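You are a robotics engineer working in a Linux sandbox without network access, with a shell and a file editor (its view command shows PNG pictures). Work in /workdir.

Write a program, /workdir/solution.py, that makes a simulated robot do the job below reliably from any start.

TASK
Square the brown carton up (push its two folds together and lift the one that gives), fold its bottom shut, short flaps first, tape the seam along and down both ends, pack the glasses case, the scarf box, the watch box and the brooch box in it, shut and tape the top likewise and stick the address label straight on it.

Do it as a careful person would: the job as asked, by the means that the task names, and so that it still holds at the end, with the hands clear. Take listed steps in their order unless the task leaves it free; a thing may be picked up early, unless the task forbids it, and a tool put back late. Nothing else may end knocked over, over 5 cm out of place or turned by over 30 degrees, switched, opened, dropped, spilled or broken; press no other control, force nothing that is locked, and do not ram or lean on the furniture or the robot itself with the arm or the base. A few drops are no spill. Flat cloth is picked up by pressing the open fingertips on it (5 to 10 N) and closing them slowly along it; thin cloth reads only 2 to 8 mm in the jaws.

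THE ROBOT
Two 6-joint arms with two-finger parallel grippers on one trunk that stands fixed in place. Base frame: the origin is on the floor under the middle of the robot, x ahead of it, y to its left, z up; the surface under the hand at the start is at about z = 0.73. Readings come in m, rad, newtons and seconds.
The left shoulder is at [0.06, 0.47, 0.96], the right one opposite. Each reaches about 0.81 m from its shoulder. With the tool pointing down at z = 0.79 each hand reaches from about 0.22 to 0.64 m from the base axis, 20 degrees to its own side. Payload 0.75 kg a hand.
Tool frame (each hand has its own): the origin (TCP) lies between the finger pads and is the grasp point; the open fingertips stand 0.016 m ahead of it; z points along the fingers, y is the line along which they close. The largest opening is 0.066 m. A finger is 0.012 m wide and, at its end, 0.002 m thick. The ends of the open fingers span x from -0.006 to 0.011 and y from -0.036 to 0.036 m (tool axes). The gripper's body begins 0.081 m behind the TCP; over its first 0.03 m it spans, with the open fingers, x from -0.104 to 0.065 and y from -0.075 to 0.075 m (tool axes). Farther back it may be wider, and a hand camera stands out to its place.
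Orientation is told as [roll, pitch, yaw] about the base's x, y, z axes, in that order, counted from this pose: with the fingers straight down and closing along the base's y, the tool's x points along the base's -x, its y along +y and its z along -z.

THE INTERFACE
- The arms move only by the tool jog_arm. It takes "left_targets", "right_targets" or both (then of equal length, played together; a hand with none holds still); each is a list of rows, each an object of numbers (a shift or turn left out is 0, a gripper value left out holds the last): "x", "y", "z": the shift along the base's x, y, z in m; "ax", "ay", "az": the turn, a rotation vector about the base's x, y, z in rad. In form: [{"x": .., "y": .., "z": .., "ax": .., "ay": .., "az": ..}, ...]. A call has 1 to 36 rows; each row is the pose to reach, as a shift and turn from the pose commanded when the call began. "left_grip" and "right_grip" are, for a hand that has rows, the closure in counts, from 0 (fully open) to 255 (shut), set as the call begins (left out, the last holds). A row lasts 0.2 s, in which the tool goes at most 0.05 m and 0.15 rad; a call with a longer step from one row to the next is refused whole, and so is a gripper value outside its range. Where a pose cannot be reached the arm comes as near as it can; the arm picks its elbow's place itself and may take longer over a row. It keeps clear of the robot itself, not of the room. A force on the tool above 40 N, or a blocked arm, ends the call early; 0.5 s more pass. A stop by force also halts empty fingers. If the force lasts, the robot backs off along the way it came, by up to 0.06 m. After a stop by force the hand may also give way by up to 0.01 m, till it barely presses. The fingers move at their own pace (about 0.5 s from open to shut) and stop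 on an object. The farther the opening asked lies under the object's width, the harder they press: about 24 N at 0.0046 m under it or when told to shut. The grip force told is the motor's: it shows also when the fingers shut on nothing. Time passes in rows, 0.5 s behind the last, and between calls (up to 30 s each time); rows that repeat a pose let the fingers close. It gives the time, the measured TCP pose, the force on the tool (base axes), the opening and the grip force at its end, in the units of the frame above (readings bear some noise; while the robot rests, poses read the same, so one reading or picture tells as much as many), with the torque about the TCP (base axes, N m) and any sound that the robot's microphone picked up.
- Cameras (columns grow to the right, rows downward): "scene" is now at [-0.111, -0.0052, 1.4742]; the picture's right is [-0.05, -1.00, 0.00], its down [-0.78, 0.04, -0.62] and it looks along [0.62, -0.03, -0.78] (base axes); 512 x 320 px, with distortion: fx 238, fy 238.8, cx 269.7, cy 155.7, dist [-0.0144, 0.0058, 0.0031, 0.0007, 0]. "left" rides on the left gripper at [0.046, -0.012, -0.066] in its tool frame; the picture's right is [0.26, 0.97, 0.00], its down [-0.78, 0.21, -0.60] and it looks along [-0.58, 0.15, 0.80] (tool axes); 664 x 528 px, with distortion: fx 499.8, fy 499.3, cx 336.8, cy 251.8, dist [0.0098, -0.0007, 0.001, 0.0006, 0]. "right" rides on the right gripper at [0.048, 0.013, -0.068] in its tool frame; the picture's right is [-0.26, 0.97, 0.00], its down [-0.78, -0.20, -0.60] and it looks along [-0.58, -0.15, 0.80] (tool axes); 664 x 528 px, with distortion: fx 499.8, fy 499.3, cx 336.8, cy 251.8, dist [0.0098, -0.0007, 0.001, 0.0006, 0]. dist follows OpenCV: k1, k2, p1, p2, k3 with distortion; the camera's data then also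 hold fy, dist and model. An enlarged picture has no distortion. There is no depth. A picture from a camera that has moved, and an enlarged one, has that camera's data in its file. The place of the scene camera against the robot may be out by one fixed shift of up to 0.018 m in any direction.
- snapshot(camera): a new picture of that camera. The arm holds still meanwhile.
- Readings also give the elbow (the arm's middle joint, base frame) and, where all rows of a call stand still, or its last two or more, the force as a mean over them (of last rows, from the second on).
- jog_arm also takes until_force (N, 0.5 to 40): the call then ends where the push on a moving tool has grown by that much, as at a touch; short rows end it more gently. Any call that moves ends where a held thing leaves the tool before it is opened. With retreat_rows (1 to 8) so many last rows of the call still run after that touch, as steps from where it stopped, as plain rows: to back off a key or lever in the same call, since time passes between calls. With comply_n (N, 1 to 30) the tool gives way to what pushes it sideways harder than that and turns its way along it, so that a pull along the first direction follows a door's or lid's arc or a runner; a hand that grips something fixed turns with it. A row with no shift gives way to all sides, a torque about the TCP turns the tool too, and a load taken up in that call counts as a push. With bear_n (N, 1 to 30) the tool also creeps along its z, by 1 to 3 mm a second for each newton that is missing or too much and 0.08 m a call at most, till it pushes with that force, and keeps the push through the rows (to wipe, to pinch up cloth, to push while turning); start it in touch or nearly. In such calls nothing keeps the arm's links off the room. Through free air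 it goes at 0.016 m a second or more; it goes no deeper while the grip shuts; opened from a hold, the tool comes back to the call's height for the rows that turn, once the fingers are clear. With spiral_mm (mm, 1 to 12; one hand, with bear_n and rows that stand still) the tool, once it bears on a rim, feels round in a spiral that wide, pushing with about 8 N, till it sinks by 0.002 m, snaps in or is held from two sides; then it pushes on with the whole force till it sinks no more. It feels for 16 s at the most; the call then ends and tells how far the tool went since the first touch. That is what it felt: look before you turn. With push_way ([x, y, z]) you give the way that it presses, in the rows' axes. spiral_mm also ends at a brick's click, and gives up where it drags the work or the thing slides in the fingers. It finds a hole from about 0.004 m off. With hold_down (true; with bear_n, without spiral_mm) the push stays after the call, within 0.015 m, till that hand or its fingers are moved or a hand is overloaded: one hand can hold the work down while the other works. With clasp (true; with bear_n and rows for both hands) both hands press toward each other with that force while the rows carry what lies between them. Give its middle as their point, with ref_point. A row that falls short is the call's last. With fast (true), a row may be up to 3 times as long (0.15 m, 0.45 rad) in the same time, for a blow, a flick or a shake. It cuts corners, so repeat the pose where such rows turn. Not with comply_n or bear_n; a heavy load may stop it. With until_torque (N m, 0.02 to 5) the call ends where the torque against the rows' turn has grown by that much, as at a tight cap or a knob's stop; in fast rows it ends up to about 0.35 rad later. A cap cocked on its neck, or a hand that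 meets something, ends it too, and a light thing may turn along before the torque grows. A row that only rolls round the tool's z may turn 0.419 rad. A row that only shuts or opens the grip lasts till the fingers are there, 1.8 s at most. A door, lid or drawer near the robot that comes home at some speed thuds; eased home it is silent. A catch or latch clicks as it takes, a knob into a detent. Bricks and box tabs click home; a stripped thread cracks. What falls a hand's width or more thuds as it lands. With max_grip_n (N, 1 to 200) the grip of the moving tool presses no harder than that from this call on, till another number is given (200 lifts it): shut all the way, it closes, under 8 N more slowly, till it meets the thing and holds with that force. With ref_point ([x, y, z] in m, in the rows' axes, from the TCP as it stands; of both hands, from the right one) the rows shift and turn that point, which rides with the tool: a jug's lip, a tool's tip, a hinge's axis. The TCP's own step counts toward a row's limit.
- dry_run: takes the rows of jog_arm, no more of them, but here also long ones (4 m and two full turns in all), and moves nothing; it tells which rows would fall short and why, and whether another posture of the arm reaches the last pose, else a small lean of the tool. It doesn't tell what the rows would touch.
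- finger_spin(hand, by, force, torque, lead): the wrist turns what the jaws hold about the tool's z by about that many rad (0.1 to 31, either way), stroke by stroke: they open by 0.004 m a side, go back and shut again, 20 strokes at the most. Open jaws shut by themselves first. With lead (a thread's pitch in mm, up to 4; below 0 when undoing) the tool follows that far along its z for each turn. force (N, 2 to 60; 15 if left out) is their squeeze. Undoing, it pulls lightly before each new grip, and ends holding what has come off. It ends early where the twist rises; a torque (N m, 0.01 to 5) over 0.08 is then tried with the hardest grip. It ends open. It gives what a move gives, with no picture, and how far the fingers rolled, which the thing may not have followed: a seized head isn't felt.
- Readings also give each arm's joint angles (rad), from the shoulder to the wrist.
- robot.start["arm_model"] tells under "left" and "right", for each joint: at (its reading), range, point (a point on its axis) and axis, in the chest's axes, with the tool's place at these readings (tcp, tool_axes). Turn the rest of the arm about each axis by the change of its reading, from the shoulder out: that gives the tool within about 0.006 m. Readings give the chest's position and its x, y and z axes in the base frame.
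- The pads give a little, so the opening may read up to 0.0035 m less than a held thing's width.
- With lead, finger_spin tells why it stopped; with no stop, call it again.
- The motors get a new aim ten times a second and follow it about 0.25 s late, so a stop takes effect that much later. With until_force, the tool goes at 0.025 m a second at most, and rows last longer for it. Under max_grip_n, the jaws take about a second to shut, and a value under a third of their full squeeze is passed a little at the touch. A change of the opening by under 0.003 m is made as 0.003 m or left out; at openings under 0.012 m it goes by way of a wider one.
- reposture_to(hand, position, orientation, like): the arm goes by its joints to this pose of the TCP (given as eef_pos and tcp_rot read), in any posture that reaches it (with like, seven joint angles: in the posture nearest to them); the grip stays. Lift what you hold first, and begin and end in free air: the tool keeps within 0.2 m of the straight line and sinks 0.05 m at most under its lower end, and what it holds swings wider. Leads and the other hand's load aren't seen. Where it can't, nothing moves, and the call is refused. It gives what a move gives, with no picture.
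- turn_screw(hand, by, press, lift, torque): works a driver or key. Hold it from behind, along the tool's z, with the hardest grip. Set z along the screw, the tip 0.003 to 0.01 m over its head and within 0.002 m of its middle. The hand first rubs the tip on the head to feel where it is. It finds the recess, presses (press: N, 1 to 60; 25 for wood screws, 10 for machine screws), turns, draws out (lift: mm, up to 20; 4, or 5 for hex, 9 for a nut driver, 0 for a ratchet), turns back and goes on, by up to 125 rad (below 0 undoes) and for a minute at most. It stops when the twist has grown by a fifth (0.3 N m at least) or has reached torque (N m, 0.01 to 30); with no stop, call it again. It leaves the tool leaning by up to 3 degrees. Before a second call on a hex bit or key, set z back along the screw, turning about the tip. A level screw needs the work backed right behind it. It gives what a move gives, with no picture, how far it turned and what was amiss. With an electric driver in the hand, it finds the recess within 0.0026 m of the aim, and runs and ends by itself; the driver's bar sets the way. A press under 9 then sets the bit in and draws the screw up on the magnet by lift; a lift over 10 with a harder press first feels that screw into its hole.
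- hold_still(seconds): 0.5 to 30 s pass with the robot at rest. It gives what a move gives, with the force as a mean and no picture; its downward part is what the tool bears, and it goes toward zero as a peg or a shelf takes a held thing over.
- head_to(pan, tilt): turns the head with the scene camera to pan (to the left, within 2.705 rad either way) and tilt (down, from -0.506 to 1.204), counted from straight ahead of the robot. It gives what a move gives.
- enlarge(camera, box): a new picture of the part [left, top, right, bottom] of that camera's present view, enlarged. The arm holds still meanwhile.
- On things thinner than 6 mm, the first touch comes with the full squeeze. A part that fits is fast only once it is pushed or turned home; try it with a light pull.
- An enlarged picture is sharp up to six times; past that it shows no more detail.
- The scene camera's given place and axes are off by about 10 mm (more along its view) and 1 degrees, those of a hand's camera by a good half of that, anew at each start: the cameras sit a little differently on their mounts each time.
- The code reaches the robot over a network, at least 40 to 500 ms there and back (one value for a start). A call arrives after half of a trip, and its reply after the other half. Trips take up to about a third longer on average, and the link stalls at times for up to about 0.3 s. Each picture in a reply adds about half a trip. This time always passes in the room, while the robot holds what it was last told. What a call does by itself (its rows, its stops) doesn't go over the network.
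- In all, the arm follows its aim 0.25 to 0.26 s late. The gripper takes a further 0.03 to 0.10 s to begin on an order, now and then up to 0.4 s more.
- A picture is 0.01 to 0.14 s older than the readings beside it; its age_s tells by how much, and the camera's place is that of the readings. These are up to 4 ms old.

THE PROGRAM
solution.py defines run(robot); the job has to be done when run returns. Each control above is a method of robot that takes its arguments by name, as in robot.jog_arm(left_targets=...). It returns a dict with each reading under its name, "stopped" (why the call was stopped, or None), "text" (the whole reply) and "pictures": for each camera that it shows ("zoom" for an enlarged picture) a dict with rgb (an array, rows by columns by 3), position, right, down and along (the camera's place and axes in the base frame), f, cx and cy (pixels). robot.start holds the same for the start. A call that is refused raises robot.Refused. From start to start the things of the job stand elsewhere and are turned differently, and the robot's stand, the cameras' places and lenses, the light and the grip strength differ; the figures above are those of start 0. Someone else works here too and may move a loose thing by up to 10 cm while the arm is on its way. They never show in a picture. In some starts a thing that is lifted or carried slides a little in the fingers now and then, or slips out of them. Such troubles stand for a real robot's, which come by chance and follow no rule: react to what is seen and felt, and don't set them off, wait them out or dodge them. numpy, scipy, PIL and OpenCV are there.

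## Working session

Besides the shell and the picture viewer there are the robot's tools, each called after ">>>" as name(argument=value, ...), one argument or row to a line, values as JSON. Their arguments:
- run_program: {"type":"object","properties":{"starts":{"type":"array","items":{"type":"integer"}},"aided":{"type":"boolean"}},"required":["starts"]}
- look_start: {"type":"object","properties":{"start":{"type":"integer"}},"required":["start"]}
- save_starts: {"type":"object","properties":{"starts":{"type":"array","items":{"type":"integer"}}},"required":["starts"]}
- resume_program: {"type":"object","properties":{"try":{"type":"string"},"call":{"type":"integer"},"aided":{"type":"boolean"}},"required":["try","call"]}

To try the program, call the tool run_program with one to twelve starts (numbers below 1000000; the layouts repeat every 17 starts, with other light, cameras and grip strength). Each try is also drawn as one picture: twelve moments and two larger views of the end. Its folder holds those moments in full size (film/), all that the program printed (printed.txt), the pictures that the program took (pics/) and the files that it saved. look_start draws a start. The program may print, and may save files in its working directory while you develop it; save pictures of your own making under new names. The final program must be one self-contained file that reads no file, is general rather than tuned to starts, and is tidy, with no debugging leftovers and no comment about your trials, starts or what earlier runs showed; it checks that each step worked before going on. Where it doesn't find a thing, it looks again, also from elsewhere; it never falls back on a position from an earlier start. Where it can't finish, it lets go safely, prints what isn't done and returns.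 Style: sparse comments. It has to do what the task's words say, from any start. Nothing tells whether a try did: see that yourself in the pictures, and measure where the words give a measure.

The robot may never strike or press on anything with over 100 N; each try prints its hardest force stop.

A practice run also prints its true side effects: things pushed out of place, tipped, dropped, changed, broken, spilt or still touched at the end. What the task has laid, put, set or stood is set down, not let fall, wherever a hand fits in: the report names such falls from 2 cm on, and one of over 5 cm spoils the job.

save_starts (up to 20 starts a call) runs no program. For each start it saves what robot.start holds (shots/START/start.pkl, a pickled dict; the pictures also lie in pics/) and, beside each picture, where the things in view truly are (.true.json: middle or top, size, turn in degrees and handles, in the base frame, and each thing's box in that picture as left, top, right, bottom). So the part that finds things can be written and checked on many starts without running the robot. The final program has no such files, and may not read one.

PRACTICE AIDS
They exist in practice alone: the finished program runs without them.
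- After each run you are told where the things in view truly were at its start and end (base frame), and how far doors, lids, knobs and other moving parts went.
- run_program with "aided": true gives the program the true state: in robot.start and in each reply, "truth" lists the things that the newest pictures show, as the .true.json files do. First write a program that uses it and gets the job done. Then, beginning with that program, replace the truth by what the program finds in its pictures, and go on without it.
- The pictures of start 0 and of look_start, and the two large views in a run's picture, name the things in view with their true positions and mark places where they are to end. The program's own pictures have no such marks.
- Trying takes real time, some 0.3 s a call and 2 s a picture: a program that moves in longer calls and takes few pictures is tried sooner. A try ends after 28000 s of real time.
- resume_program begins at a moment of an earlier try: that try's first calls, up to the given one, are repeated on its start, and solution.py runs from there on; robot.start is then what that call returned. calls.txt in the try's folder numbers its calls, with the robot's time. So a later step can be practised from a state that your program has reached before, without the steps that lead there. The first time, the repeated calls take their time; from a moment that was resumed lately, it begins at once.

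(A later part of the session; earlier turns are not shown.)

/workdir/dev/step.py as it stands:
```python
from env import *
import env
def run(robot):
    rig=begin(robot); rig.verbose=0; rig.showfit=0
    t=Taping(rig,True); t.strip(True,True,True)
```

View /workdir/v/a.png

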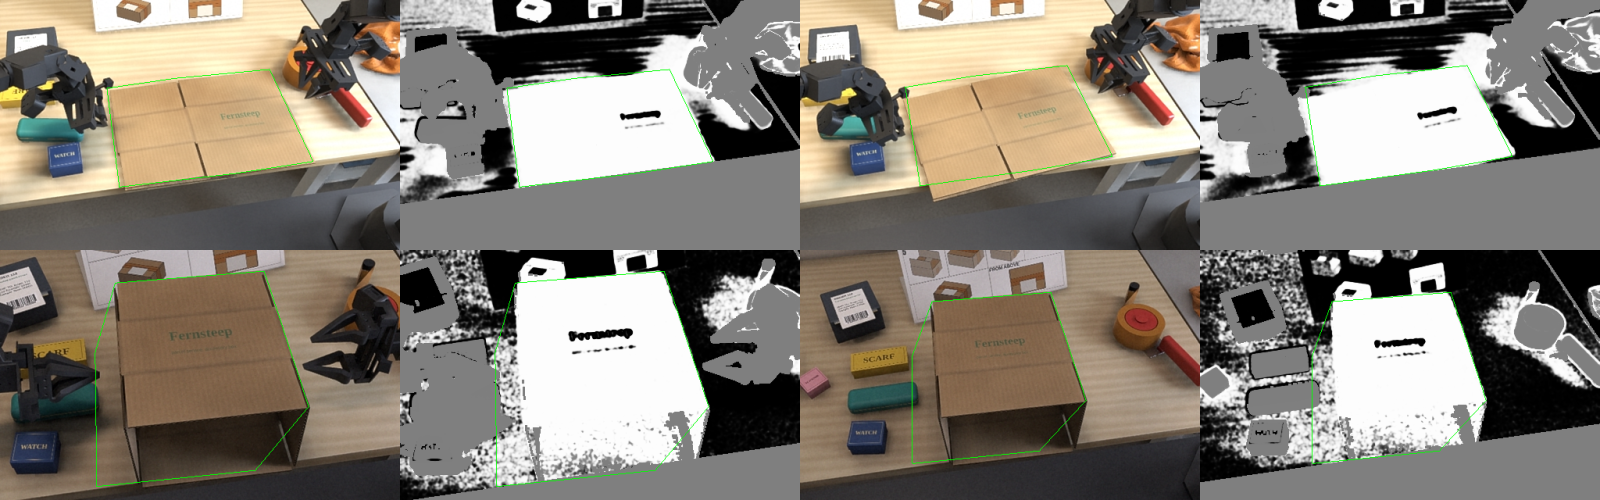

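```bash
cd /workdir && printf 'import job\ndef run(robot):\n    job.run(robot)\n' > dev/step.py && wc -l src/*.py && cat src/40_seeing.py
```

```text
   215 src/10_geometry.py
   323 src/20_rig.py
   133 src/30_calibration.py
   125 src/40_seeing.py
   344 src/45_things.py
   458 src/50_carton.py
   362 src/60_tape.py
   256 src/70_pack.py
    78 src/80_label.py
    87 src/90_job.py
  2381 total


# Seeing: a thing is a set of convex parts, and it is where their outline covers most of its colour

# log(red / green) and log(blue / green), counted from those of the table
TINTS = {"table": (0, 0), "carton": (0.1, -0.12), "tape": (0.31, -0.68), "red": (0.9, 0.1), "white": (-0.13, 0.21),
         "glasses case": (-0.86, 0.18), "scarf box": (0.02, -0.69), "watch box": (-0.36, 0.61), "brooch box": (0.19, 0.28)}


def tint(rgb):
    r, g, b = np.moveaxis(np.log(rgb.astype(np.float32) + 4), -1, 0)
    return np.stack([r - g, b - g, np.maximum(np.maximum(r, g), b)], -1)


def table_tint(views):
    """The table is the palest of the large warm areas."""
    grid = plane(vec(0.3, -0.6, TABLE), X * 0.006, Y * 0.006, 65, 170)
    t = np.vstack([tint(v.sample(grid)[v.sees(grid)]) for v in views])
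    t = t[(abs(t[:, 0] - 0.18) < 0.2) & (abs(t[:, 0] - t[:, 1] - 0.5) < 0.3) & (t[:, 2] > 4.3)]
    warmth = t[:, 0] - t[:, 1]
    mode = np.percentile(warmth, 25)
    for _ in range(6):
        near = abs(warmth - mode) < 0.07
        mode = np.median(warmth[near])
    return np.median(t[near], 0)


def evidence(rig, view, colours, against=None):
    """For each pixel: 1 for these colours, -1 for those against them and 0 for the rest, the robot and the floor."""
    if view.shares is None:
        t = tint(cv2.GaussianBlur(view.rgb, (0, 0), 0.7)) - rig.table_tint[view.name]
        d = np.linalg.norm(t[:, :, None, :2] - vec(list(TINTS.values())).astype(np.float32), axis=-1)
        shares = np.exp((d.min(-1, keepdims=True) - d) / 0.04)
        shares /= shares.sum(-1, keepdims=True)
        # Grain and shade leave this mix of the two tints alone, so it tells card from table.
        card = 0.5 + 0.5 * np.tanh((cv2.GaussianBlur(t[..., 0] + 0.45 * t[..., 1], (0, 0), 1) - 0.023) / 0.011)
        shares[..., :2] = shares[..., :2].sum(-1, keepdims=True) * np.dstack([1 - card, card])
        grey = (d[..., list(TINTS).index("white")] < 0.25) & (t[..., 2] < -0.6)
        dark = cv2.dilate((grey | (t[..., 2] < -1.5)).astype(np.uint8), np.ones((3, 3), np.uint8))
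        view.shares = dict(zip(TINTS, np.moveaxis(shares * (1 - dark[..., None]), -1, 0)))
        for pale in ("table", "white"):
            view.shares[pale] *= np.clip((t[..., 2] + 0.8) / 0.25, 0, 1)
    against = [c for c in TINTS if c not in colours] if against is None else against
    found = sum(view.shares[c] for c in colours) - sum(view.shares[c] for c in against)
    if "carton" in colours:
        x = np.linspace(rig.edge + 0.002, rig.edge - 0.15, 2)
        found[outline(view, [vec([(a, b, TABLE) for a in x for b in (-0.7, 0.4)])]) > 0] = 0
    return found.astype(np.float32)


def outline(view, parts):
    mask = np.zeros(view.rgb.shape[:2], np.uint8)
    uv = np.round(view.pixel(np.vstack(parts)) * 16).astype(np.int32)
    for points in np.split(uv, np.cumsum([len(p) for p in parts])[:-1]):
        cv2.fillConvexPoly(mask, cv2.convexHull(points), 1, shift=4)
    return mask


def fit(layers, start, spread, rounds=18, stay=0.0):
    """Layers are (view, evidence, shape). Gives the shapes' parameters that cover most evidence."""
    def worth(x):
        parts = {shape: shape(x) for _, _, shape in layers}
        total = 0.0
        for view, found, shape in layers:
            total += cv2.sumElems(cv2.copyTo(found, outline(view, parts[shape])))[0] * view.weight
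        return total - stay * (((x - start) / spread) ** 2).sum()

    start, spread, rng = vec(start), vec(spread), np.random.default_rng(0)
    mean, scatter = start, np.eye(len(start))
    weights = np.log(12.5 / np.arange(1, 13)) / np.log(12.5 / np.arange(1, 13)).sum()
    for _ in range(rounds):
        steps = rng.standard_normal((20 + len(start), len(start))) @ np.linalg.cholesky(scatter).T
        steps = np.vstack([steps, -steps])
        best = steps[np.argsort([-worth(mean + s * spread) for s in steps])[:12]]
        mean, scatter = mean + weights @ best * spread, 0.35 * scatter + 0.65 * (best.T * weights) @ best
    return mean


def likeness(view, found, parts):
    """How well an outline and the evidence agree, from 0 to 1, and which share of the outline is in view."""
    inside = outline(view, parts)
    reach = 2 * int(np.sqrt(inside.sum()) * 0.08 + 2) + 1
    ring = cv2.dilate(inside, np.ones((reach, reach), np.uint8)) > inside
    hit, miss, spill = found[inside > 0].clip(0).sum(), -found[inside > 0].clip(None, 0).sum(), found[ring].clip(0).sum()
    return hit / (hit + miss + spill + 1), (hit + miss) / (inside.sum() + 1) * view.sees(np.vstack(parts), 0).mean()


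def edge_match(view, found, parts):
    """Which share of an outline has the colour just inside and not just outside, and which share of it can be judged."""
    pixels = view.focal[0] / norm(np.vstack(parts).mean(0) - view.place)
    inside = outline(view, parts)
    depth = (cv2.distanceTransform(inside, cv2.DIST_L2, 3) - cv2.distanceTransform(1 - inside, cv2.DIST_L2, 3)) / pixels
    votes = (found * np.sign(depth))[(abs(depth) > 0.003) & (abs(depth) < 0.012)]
    return votes.clip(0).sum() / (abs(votes).sum() + 1), abs(votes).sum() / (len(votes) + 1) * view.sees(np.vstack(parts), 0).mean()


def patches(view, found, height, least):
    """The middles, at this height, of the patches of a colour that are at least so many square metres large."""
    mask = cv2.morphologyEx((found > 0.3).astype(np.uint8), cv2.MORPH_OPEN, np.ones((3, 3), np.uint8))
    _, _, stats, middles = cv2.connectedComponentsWithStats(mask)
    out = []
    for area, uv in sorted(zip(stats[1:, 4], middles[1:].tolist()), reverse=True):
        ray = view.axes @ np.r_[(uv - view.middle) / view.focal, 1]
        depth = (height - view.place[2]) / ray[2]
        if depth > 0 and area * (depth / view.focal[0]) ** 2 > least:
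            out.append(view.place + ray * depth)
    return out


def prism(corners, *offsets):
    return np.vstack([vec(corners) + o for o in offsets])


def slab(middle, yaw, length, width, low, high):
    corners = [middle[:2] + (heading(yaw) * a * length + heading(yaw + np.pi / 2) * b * width)[:2] / 2 for a in (-1, 1) for b in (-1, 1)]
    return prism(np.c_[corners, np.zeros(4)], Z * low, Z * high)


def table_edge(rig, view):
    """How near the table comes, as far as it is seen."""
    grid = plane(vec(0.15, -0.55, TABLE), X * 0.002, Y * 0.01, 130, 100)
    bright = tint(view.rgb)[..., 2] - rig.table_tint[view.name][2] > -0.45
    bare = view.sample(grid, evidence(rig, view, ["table"]) * bright) > 0.3
    share = (bare & view.sees(grid)).sum(1) / np.maximum(view.sees(grid).sum(1), 1)
    return 0.15 + 0.002 * np.argmax(share > 0.3)
```

```bash
cd /workdir && cat src/45_things.py
```

```text
# The things of the job

LONG, SHORT, WALL, FLAP, BOARD = 0.24, 0.17, 0.101, 0.085, 0.0035
SIZES = {"glasses case": (0.145, 0.05, 0.036), "scarf box": (0.125, 0.052, 0.03),
         "watch box": (0.066, 0.054, 0.04), "brooch box": (0.05, 0.05, 0.028), "address label": (0.114, 0.076, 0.075)}
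ITEMS = list(SIZES)[:4]
CARTON = "carton", "flaps"
FLAT, SQUARE = rad(2), rad(90)
CORNERS = vec([(a, b, c) for a in (-1, 1) for b in (-1, 1) for c in (-1, 1)])
RING = vec([heading(a) for a in np.arange(24) * np.pi / 12])


def rounded(half, radius):
    return np.vstack([CORNERS * (half - radius * cut) for cut in (*(1 - np.eye(3)), *(0.3 + 0.7 * np.eye(3)))])


class Sleeve:
    """The carton lying on its front wall: that wall's middle, the bearing of its left fold and how far it is opened."""

    name = "carton"

    def __init__(self, middle, yaw, angle):
        self.middle, self.yaw, self.angle = vec(middle[0], middle[1], TABLE), yaw, angle
        self.left, self.axis = heading(yaw), heading(yaw - np.pi / 2)
        self.rise = SHORT * (Z * np.sin(angle) - self.left * np.cos(angle))
        self.centre = self.middle + self.rise / 2 + Z * BOARD

    def parts(self):
        low = [self.middle + self.left * s * (LONG / 2 + BOARD * np.sin(self.angle)) for s in (-1, 1)]
        return [prism(low + [p + self.rise + Z * 2 * BOARD for p in low], *[self.axis * s * (WALL / 2 + FLAP) for s in (-1, 1)])]

    def blocks(self):
        half = (LONG + abs(self.rise @ self.left)) / 2 + BOARD
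        return dict.fromkeys(CARTON, block(self.centre, self.yaw, half, WALL / 2 + FLAP, TABLE + self.rise[2] + 2 * BOARD))

    def skin(self):
        """Points on its end walls and along its upper ridge."""
        return vec([self.middle + self.left * a * LONG / 2 + self.rise * t + self.axis * s * (WALL / 2 + FLAP) + Z * BOARD
                    for s in np.linspace(-1, 1, 10) for a, t in [(a, t) for a in (-1, 1) for t in (0, 0.2, 0.4, 0.7, 1)] + [(0, 0), (0, 1)]])


class Box:
    """The carton standing with an end up: middle, bearing of its long side and height of its rim.

    Its flaps, ahead, left, behind and right, are bent inward by so many degrees."""

    name = "carton"

    def __init__(self, middle, yaw, rim, flaps=(0, 0, 0, 0)):
        self.middle, self.yaw, self.rim, self.flaps = vec(middle[0], middle[1], 0), yaw, rim, vec(flaps)
        self.along, self.across = heading(yaw), heading(yaw + np.pi / 2)

    def at(self, along, across, up=0.0):
        return self.middle + self.along * along + self.across * across + Z * (self.rim + up)

    def near_yaw(self, yaw):
        halves = int(round((yaw - self.yaw) / np.pi))
        return Box(self.middle, self.yaw + halves * np.pi, self.rim, np.roll(self.flaps, 2 * halves))

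    def bent(self, short, long):
        return Box(self.middle, self.yaw, self.rim, (short, long, short, long))

    def folded(self, angles):
        return Box(self.middle, self.yaw, self.rim, [angles.get(k, a) for k, a in enumerate(self.flaps)])

    def parts(self):
        parts = [slab(self.middle, self.yaw, LONG + 2 * BOARD, SHORT + 2 * BOARD, TABLE, self.rim)]
        for k, a in enumerate(rad(self.flaps)):
            out, side = heading(self.yaw + k * np.pi / 2), heading(self.yaw + (k + 1) * np.pi / 2)
            depth, width = ((LONG, SHORT), (SHORT, LONG))[k % 2]
            hinge = self.at(0, 0, 0.004 * (k % 2 - 1)) + out * depth / 2
            edge = prism([hinge + side * s * (width / 2 - 0.002) for s in (-1, 1)], 0, BOARD * (out * np.cos(a) + Z * np.sin(a)))
            parts.append(prism(edge, 0, FLAP * (Z * np.cos(a) - out * np.sin(a))))
        return parts

    def blocks(self):
        a = rad(self.flaps)
        tops, out = FLAP * np.cos(np.clip(a, -1, np.pi / 2)) + 0.005, FLAP * np.sin(np.clip(-a, 0, 1)) + 0.005
        return {"carton": block(self.middle, self.yaw, LONG / 2 + out[::2].max(), SHORT / 2 + 0.005, self.rim + tops.max()),
                "flaps": block(self.middle, self.yaw, LONG / 2 + 0.005, SHORT / 2 + out[1::2].max(), self.rim + tops[1::2].max())}


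class Item:
    """A thing that lies on the table with its long side along yaw; for the label, on its feeder."""

    def __init__(self, name, middle, yaw, size=None):
        self.name, self.middle, self.yaw, self.size = name, vec(middle[0], middle[1], TABLE), yaw, size or SIZES[name]
        self.length, self.width, self.height = self.size
        self.period = np.pi / 2 if self.length == self.width else np.pi

    def moved(self, middle, yaw):
        return Item(self.name, middle, yaw, self.size)

    def skin(self):
        spots = vec([(u * self.length / 2, v * self.width / 2, 0.01) for u in np.linspace(-1, 1, 9) for v in (-1, 0, 1)])
        return self.middle + spots @ rz(self.yaw).T

    def parts(self, grow=0.0):
        half = vec(self.length, self.width, self.height * (self.name in ITEMS)) / 2 + grow
        points = rounded(half, 0.012) if self.name == "glasses case" else CORNERS * half
        return [self.middle + Z * (self.height - half[2] + grow) + points @ rz(self.yaw).T]

    def block(self, grow=0.0):
        return block(self.middle, self.yaw, self.length / 2 + grow, self.width / 2 + grow, TABLE + self.height + grow)

    def blocks(self):
        if self.name in ITEMS:
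            return {self.name: self.block()}
        return {self.name: self.block(0.004), "feeder": block(self.middle + heading(self.yaw) * 0.026, self.yaw, 0.06, 0.06, TABLE + self.height)}


# The tape gun's axes: u from handle to roller, v toward the roll, w along the roller; its origin is in the roller.

ROLLER = 0.0125
GUN_ROLL = prism(vec(-0.106, 0.061, 0) + 0.052 * RING, Z * 0.0245, -Z * 0.0245)
GUN_ROLLER = prism(ROLLER * RING[::2], Z * 0.024, -Z * 0.024)
GUN_STRIP = np.vstack([GUN_ROLLER, prism([(-0.105, 0.009, 0)], Z * 0.024, -Z * 0.024)])
GUN_HUB = vec(-0.106, 0.061, 0.024) + 0.0365 * RING
GUN_CORE = vec(-0.106, 0.061, 0.024) + 0.046 * RING
GUN_HANDLE = vec(-0.231, 0.037, 0) + rounded(vec(0.064, 0.011, 0.016), 0.004)


class Gun:
    """The tape gun lying on its side plate or, flipped, with that plate up."""

    name, flipped = "tape gun", False

    def __init__(self, middle, yaw, flipped=False):
        self.middle, self.yaw, self.flipped = vec(middle[0], middle[1], TABLE + 0.029 - 0.003 * flipped), yaw, flipped

    def at(self, points):
        return self.middle + (points - vec(-0.17, 0.045, 0)) @ (rz(self.yaw) @ rx(np.pi * self.flipped)).T

    def parts(self, *which):
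        return [self.at(p) for p in which or (GUN_ROLL, GUN_HANDLE)]

    def blocks(self):
        return {name: block(self.at(vec(u, v, 0)), self.yaw + a * (-1) ** self.flipped, du, dv, TABLE + top) for name, u, v, a, du, dv, top in
                (("roll", -0.106, 0.061, 0, 0.053, 0.036, 0.058), ("roll's sides", -0.106, 0.061, 0, 0.036, 0.053, 0.058),
                 ("nose", -0.03, 0.022, -0.5, 0.05, 0.022, 0.058), ("handle", -0.231, 0.037, 0, 0.064, 0.012, 0.046))}


def carton_evidence(rig, view):
    return evidence(rig, view, ["carton"], ["table", "white"])


def spot_sleeve(rig, view, angles):
    """Fits the lying carton, flat or beginning at these angles, and takes the best fit."""
    def build(x):
        return Sleeve(x, x[2], max(x[3], FLAT) if angle > FLAT else FLAT)

    found, best, score = carton_evidence(rig, view), None, 0.84
    for angle in angles:
        for p in patches(view, found, TABLE + SHORT / 2 * np.sin(angle), 0.015)[:1]:
            sleeve = build(fit([(view, found, lambda x: build(x).parts())],
                               (p[0], p[1] + SHORT / 2 * np.cos(angle), np.pi / 2, angle), (0.02, 0.02, 0.25, 0.25), 26))
            match, seen = edge_match(view, found, sleeve.parts())
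            if match > score and seen > 0.3:
                best, score = sleeve, match + 0.01
        if score > 0.975:
            break
    return best


def spot_box(rig, views, guess, free):
    """Fits the carton's place and the free flaps, first near the guess and then farther off."""
    def build(x):
        flaps = guess.flaps.copy()
        flaps[free] = x[3:]
        return Box(x, x[2], guess.rim, flaps)

    def shape(x):
        return build(x).parts()

    layers = [(view, carton_evidence(rig, view), shape) for view in views]
    x = np.r_[guess.middle[:2], guess.yaw, guess.flaps[free]]
    for reach in (0.008, 0.03, 0.008):
        x = fit(layers, x, np.r_[reach, reach, reach * 6, np.full(len(free), 8)], 18 + 2 * len(free), stay=8)
        if min(edge_match(*layers[0][:2], shape(x)) - vec(0.83, 0.3)) > 0:
            return build(x)
    return None


def item_evidence(rig, view, name):
    """The item's colour, with the print on it filled in. The standing carton may hide some of it."""
    if name in ITEMS:
        found = evidence(rig, view, [name], ["table", "carton", "white"]) - 0.3 * evidence(rig, view, set(ITEMS) - {name}, [])
        box = rig.things.get("carton")
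        if isinstance(box, Box) and ((np.vstack(box.parts()) - view.place) @ view.axes[:, 2]).min() > 0.02:
            found[(outline(view, box.parts()) > 0) & (found < 0)] = 0
    else:
        bright = tint(view.rgb)[..., 2] > rig.table_tint[view.name][2] - 0.25
        found = np.where((evidence(rig, view, ["white"]) > 0) & bright, 1, -1).astype(np.float32)
    size = 2 * int(0.004 * view.focal[0] / (view.place[2] - TABLE)) + 3
    own = (found > 0.3).astype(np.uint8)
    return np.where(cv2.morphologyEx(own, cv2.MORPH_CLOSE, np.ones((size, size), np.uint8)) > own, np.float32(1), found)


def fit_item(view, found, guess, reach=0.005, stay=0.0):
    """The item, how well it fits and how much of it is seen, and by how much its size seems off."""
    def shape(x):
        return guess.moved(x, x[2]).parts(x[3])

    x = fit([(view, found, shape)], (*guess.middle[:2], guess.yaw, 0), (reach, reach, 24 * reach, 0.001), stay=stay)
    return guess.moved(x, x[2]), likeness(view, found, shape(x)), abs(x[3])


def spot_item(rig, view, name):
    """Finds the best fit among the patches of the item's colour; failing a good one, also for the item on its side."""
    found, (length, width, height) = item_evidence(rig, view, name), SIZES[name]
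    best, score = None, 0.8
    for size in [(length, width, height), (length, height, width)][:1 + (name in ITEMS)]:
        for p in patches(view, found, TABLE + size[2] * (0.7 if name in ITEMS else 1), length * width * 0.3)[:6]:
            guess = max((Item(name, p, a, size) for a in np.arange(-8, 8) * np.pi / 16),
                        key=lambda i: (found * outline(view, i.parts())).sum())
            item, (alike, seen), misfit = fit_item(view, found, guess)
            middle = outline(view, [slab(item.middle, item.yaw, 0.02, 0.02, TABLE + size[2], TABLE + size[2])]) > 0
            solid = name != "glasses case" or (middle.any() and found[middle].mean() > 0.7)
            if solid and seen > 0.6 and misfit < (0.003 if name in ITEMS else 0.005) and alike - 20 * misfit > score:
                best, score = item.moved(item.middle, wrap(item.yaw, np.pi)), alike - 20 * misfit
        if score > 0.91:
            break
        score += 0.03
    return best


def spot_gun(rig, view, guess=None):
    """Fits the gun where it is guessed, or with its hub and handle on two red patches."""
    layers = [(view, evidence(rig, view, ["red", "tape"]), lambda x: Gun(x, x[2]).parts()),
              (view, evidence(rig, view, ["red"]), lambda x: Gun(x, x[2]).parts(GUN_HUB, GUN_HANDLE))]
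    reds = patches(view, layers[1][1], TABLE + 0.045, 0.001)[:4]
    starts = [(*(a + b)[:2] / 2, bearing(a - b) - 0.19) for a in reds for b in reds if 0.08 < norm(a - b) < 0.17]
    for start in ([(*guess.middle[:2], guess.yaw)] if guess else []) + starts:
        x = fit(layers, start, (0.006, 0.006, 0.06))
        if min(min(likeness(v, found, shape(x)) - vec(0.8, 0.3)) for v, found, shape in layers) > 0:
            return Gun(x, x[2])
    return None


def spot_flipped_gun(rig, view):
    """The grey plate hides most of the hub, so the search begins at the handle."""
    def worth(x):
        return sum((found * outline(view, shape(x))).sum() for _, found, shape in layers)

    red = cv2.morphologyEx(evidence(rig, view, ["red"], ["table", "carton", "tape"]), cv2.MORPH_CLOSE, np.ones((5, 5), np.uint8))
    layers = [(view, evidence(rig, view, ["red", "tape"], ["table"]), lambda x: Gun(x, x[2], True).parts()),
              (view, red, lambda x: Gun(x, x[2], True).parts(GUN_HUB * (1, 1, -1), GUN_HANDLE))]
    starts = [np.r_[(p + heading(a) * 0.07)[:2], a] for p in patches(view, red, TABLE + 0.03, 0.0012)[:4] for a in np.arange(32) * np.pi / 16]
    for start in sorted(starts, key=worth)[:-4:-1]:
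        x = fit(layers, start, (0.008, 0.008, 0.1))
        scores = [likeness(view, red, Gun(x, x[2], True).parts(part)) for part in (GUN_HANDLE, GUN_HUB * (1, 1, -1))]
        print("flipped", x, vec(scores).ravel())  #dev
        if (vec(scores) > ((0.85, 0.4), (0.6, 0.08))).all():
            return Gun(x, x[2], True)
    return None


def spot_clutter(rig, view, known):
    """Blocks round whatever else is on the table: low things, and the upright leaflets at the back."""
    rest = 1 - cv2.dilate(outline(view, known), np.ones((7, 7), np.uint8))
    bare = evidence(rig, view, ["table", "carton"]) > 0.2
    grid = plane(vec(rig.edge + 0.02, -0.56, TABLE + 0.008), X * 0.004, Y * 0.004, int((0.95 - rig.edge) / 0.004), 280)
    taken = (view.sample(grid, (rest * ~bare).astype(np.uint8)) > 0) & view.sees(grid)
    taken = cv2.morphologyEx(taken.astype(np.uint8), cv2.MORPH_OPEN, np.ones((3, 3), np.uint8))
    blocks = {}
    for k, contour in enumerate(cv2.findContours(taken, cv2.RETR_EXTERNAL, cv2.CHAIN_APPROX_SIMPLE)[0]):
        (col, row), (width, depth), angle = cv2.minAreaRect(contour)
        tall = contour[:, 0, 1].max() == len(taken) - 1
        if width * depth > 60:
            blocks[f"clutter {k}"] = block(grid[0, 0] + 0.004 * vec(row, col, 0), -rad(angle), depth * 0.002, width * 0.002,
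                                           TABLE + (0.26 if tall else 0.028))
    return blocks


def keep(rig, thing):
    rig.blocks.update(thing.blocks())
    rig.things[thing.name] = thing
    return thing


def find_sleeve(rig, point, angles, free=()):
    return keep(rig, rig.search("carton", lambda view: spot_sleeve(rig, view, angles), point, 2.6, free))


def find_box(rig, guess, flaps=(), free=()):
    return keep(rig, rig.search("carton", lambda view: spot_box(rig, [view], guess, list(flaps)), guess.at(0, 0, -0.03), 2.4, free))


def find_item(rig, name, point=vec(0.43, 0.13, TABLE), free=()):
    rough = rig.search(name, lambda view: spot_item(rig, view, name), point, 3, free)
    return keep(rig, spot_item(rig, rig.zoom(rough.middle + Z * rough.height, 6), name) or rough)


def find_gun(rig, point=vec(0.45, -0.55, TABLE), free=()):
    return keep(rig, rig.search("tape gun", lambda view: spot_gun(rig, view), point, 3.2, free))


def review_items(rig):
    """Brings the places of the items that still lie on the table up to date, as far as they are in view."""
    view = rig.zoom(vec(0.45, 0.1, TABLE), 2.8)
    for name in set(ITEMS) & set(rig.things):
        keep(rig, spot_item(rig, view, name) or rig.things[name])


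def apart(a, b):
    """How far a thing's outline has moved."""
    return norm(a.middle - b.middle) + 0.08 * abs(wrap(a.yaw - b.yaw, np.pi))


def approach(thing, hover, find, within=0.006):
    """Brings the hands over a thing and looks again, until it is still where they are."""
    hover(thing)
    for _ in range(4):
        before, thing = thing, find(thing)
        hover(thing)
        if apart(before, thing) < within:
            return thing
    raise Failed("the thing does not stay where it is seen")


def take_stock(rig):
    """Calibrates the arms and cameras, and finds everything on the table."""
    views, spots = [], None
    for shift in (0, 0.12):
        views += survey(rig, shift)
        spots = calibrate(rig, views)
        if spots is not None:
            break
    else:
        raise Failed("the cameras do not agree on what they see")
    rig.table_tint = {name: table_tint([v for v in views if v.name == name]) for name in rig.askew}
    view = rig.zoom(vec(0.45, -0.02, TABLE), 1.7)
    rig.edge = table_edge(rig, view)
    sleeve = find_sleeve(rig, vec(0.43, -0.22, TABLE), (FLAT, SQUARE), HANDS)
    things = [rig.search(name, lambda v: spot_item(rig, v, name), vec(0.45, 0.13, TABLE), 2.8, HANDS) for name in SIZES]
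    logo = block(sleeve.middle - sleeve.left * SHORT, sleeve.yaw, 0.075, 0.03, TABLE + 0.0135)
    level(rig, views + [view], spots, [logo] + [t.block() for t in things])
    things = [keep(rig, t) for t in things] + [find_sleeve(rig, sleeve.centre, (FLAT, SQUARE), HANDS), find_gun(rig, free=HANDS)]
    feeder = rig.blocks["feeder"]
    known = [p for t in things for p in t.parts()] + [slab(feeder, feeder[2], 0.125, 0.125, TABLE, feeder[5])]
    rig.blocks.update(spot_clutter(rig, view, known))
    del rig.blocks["unseen"], rig.blocks["back"]
```

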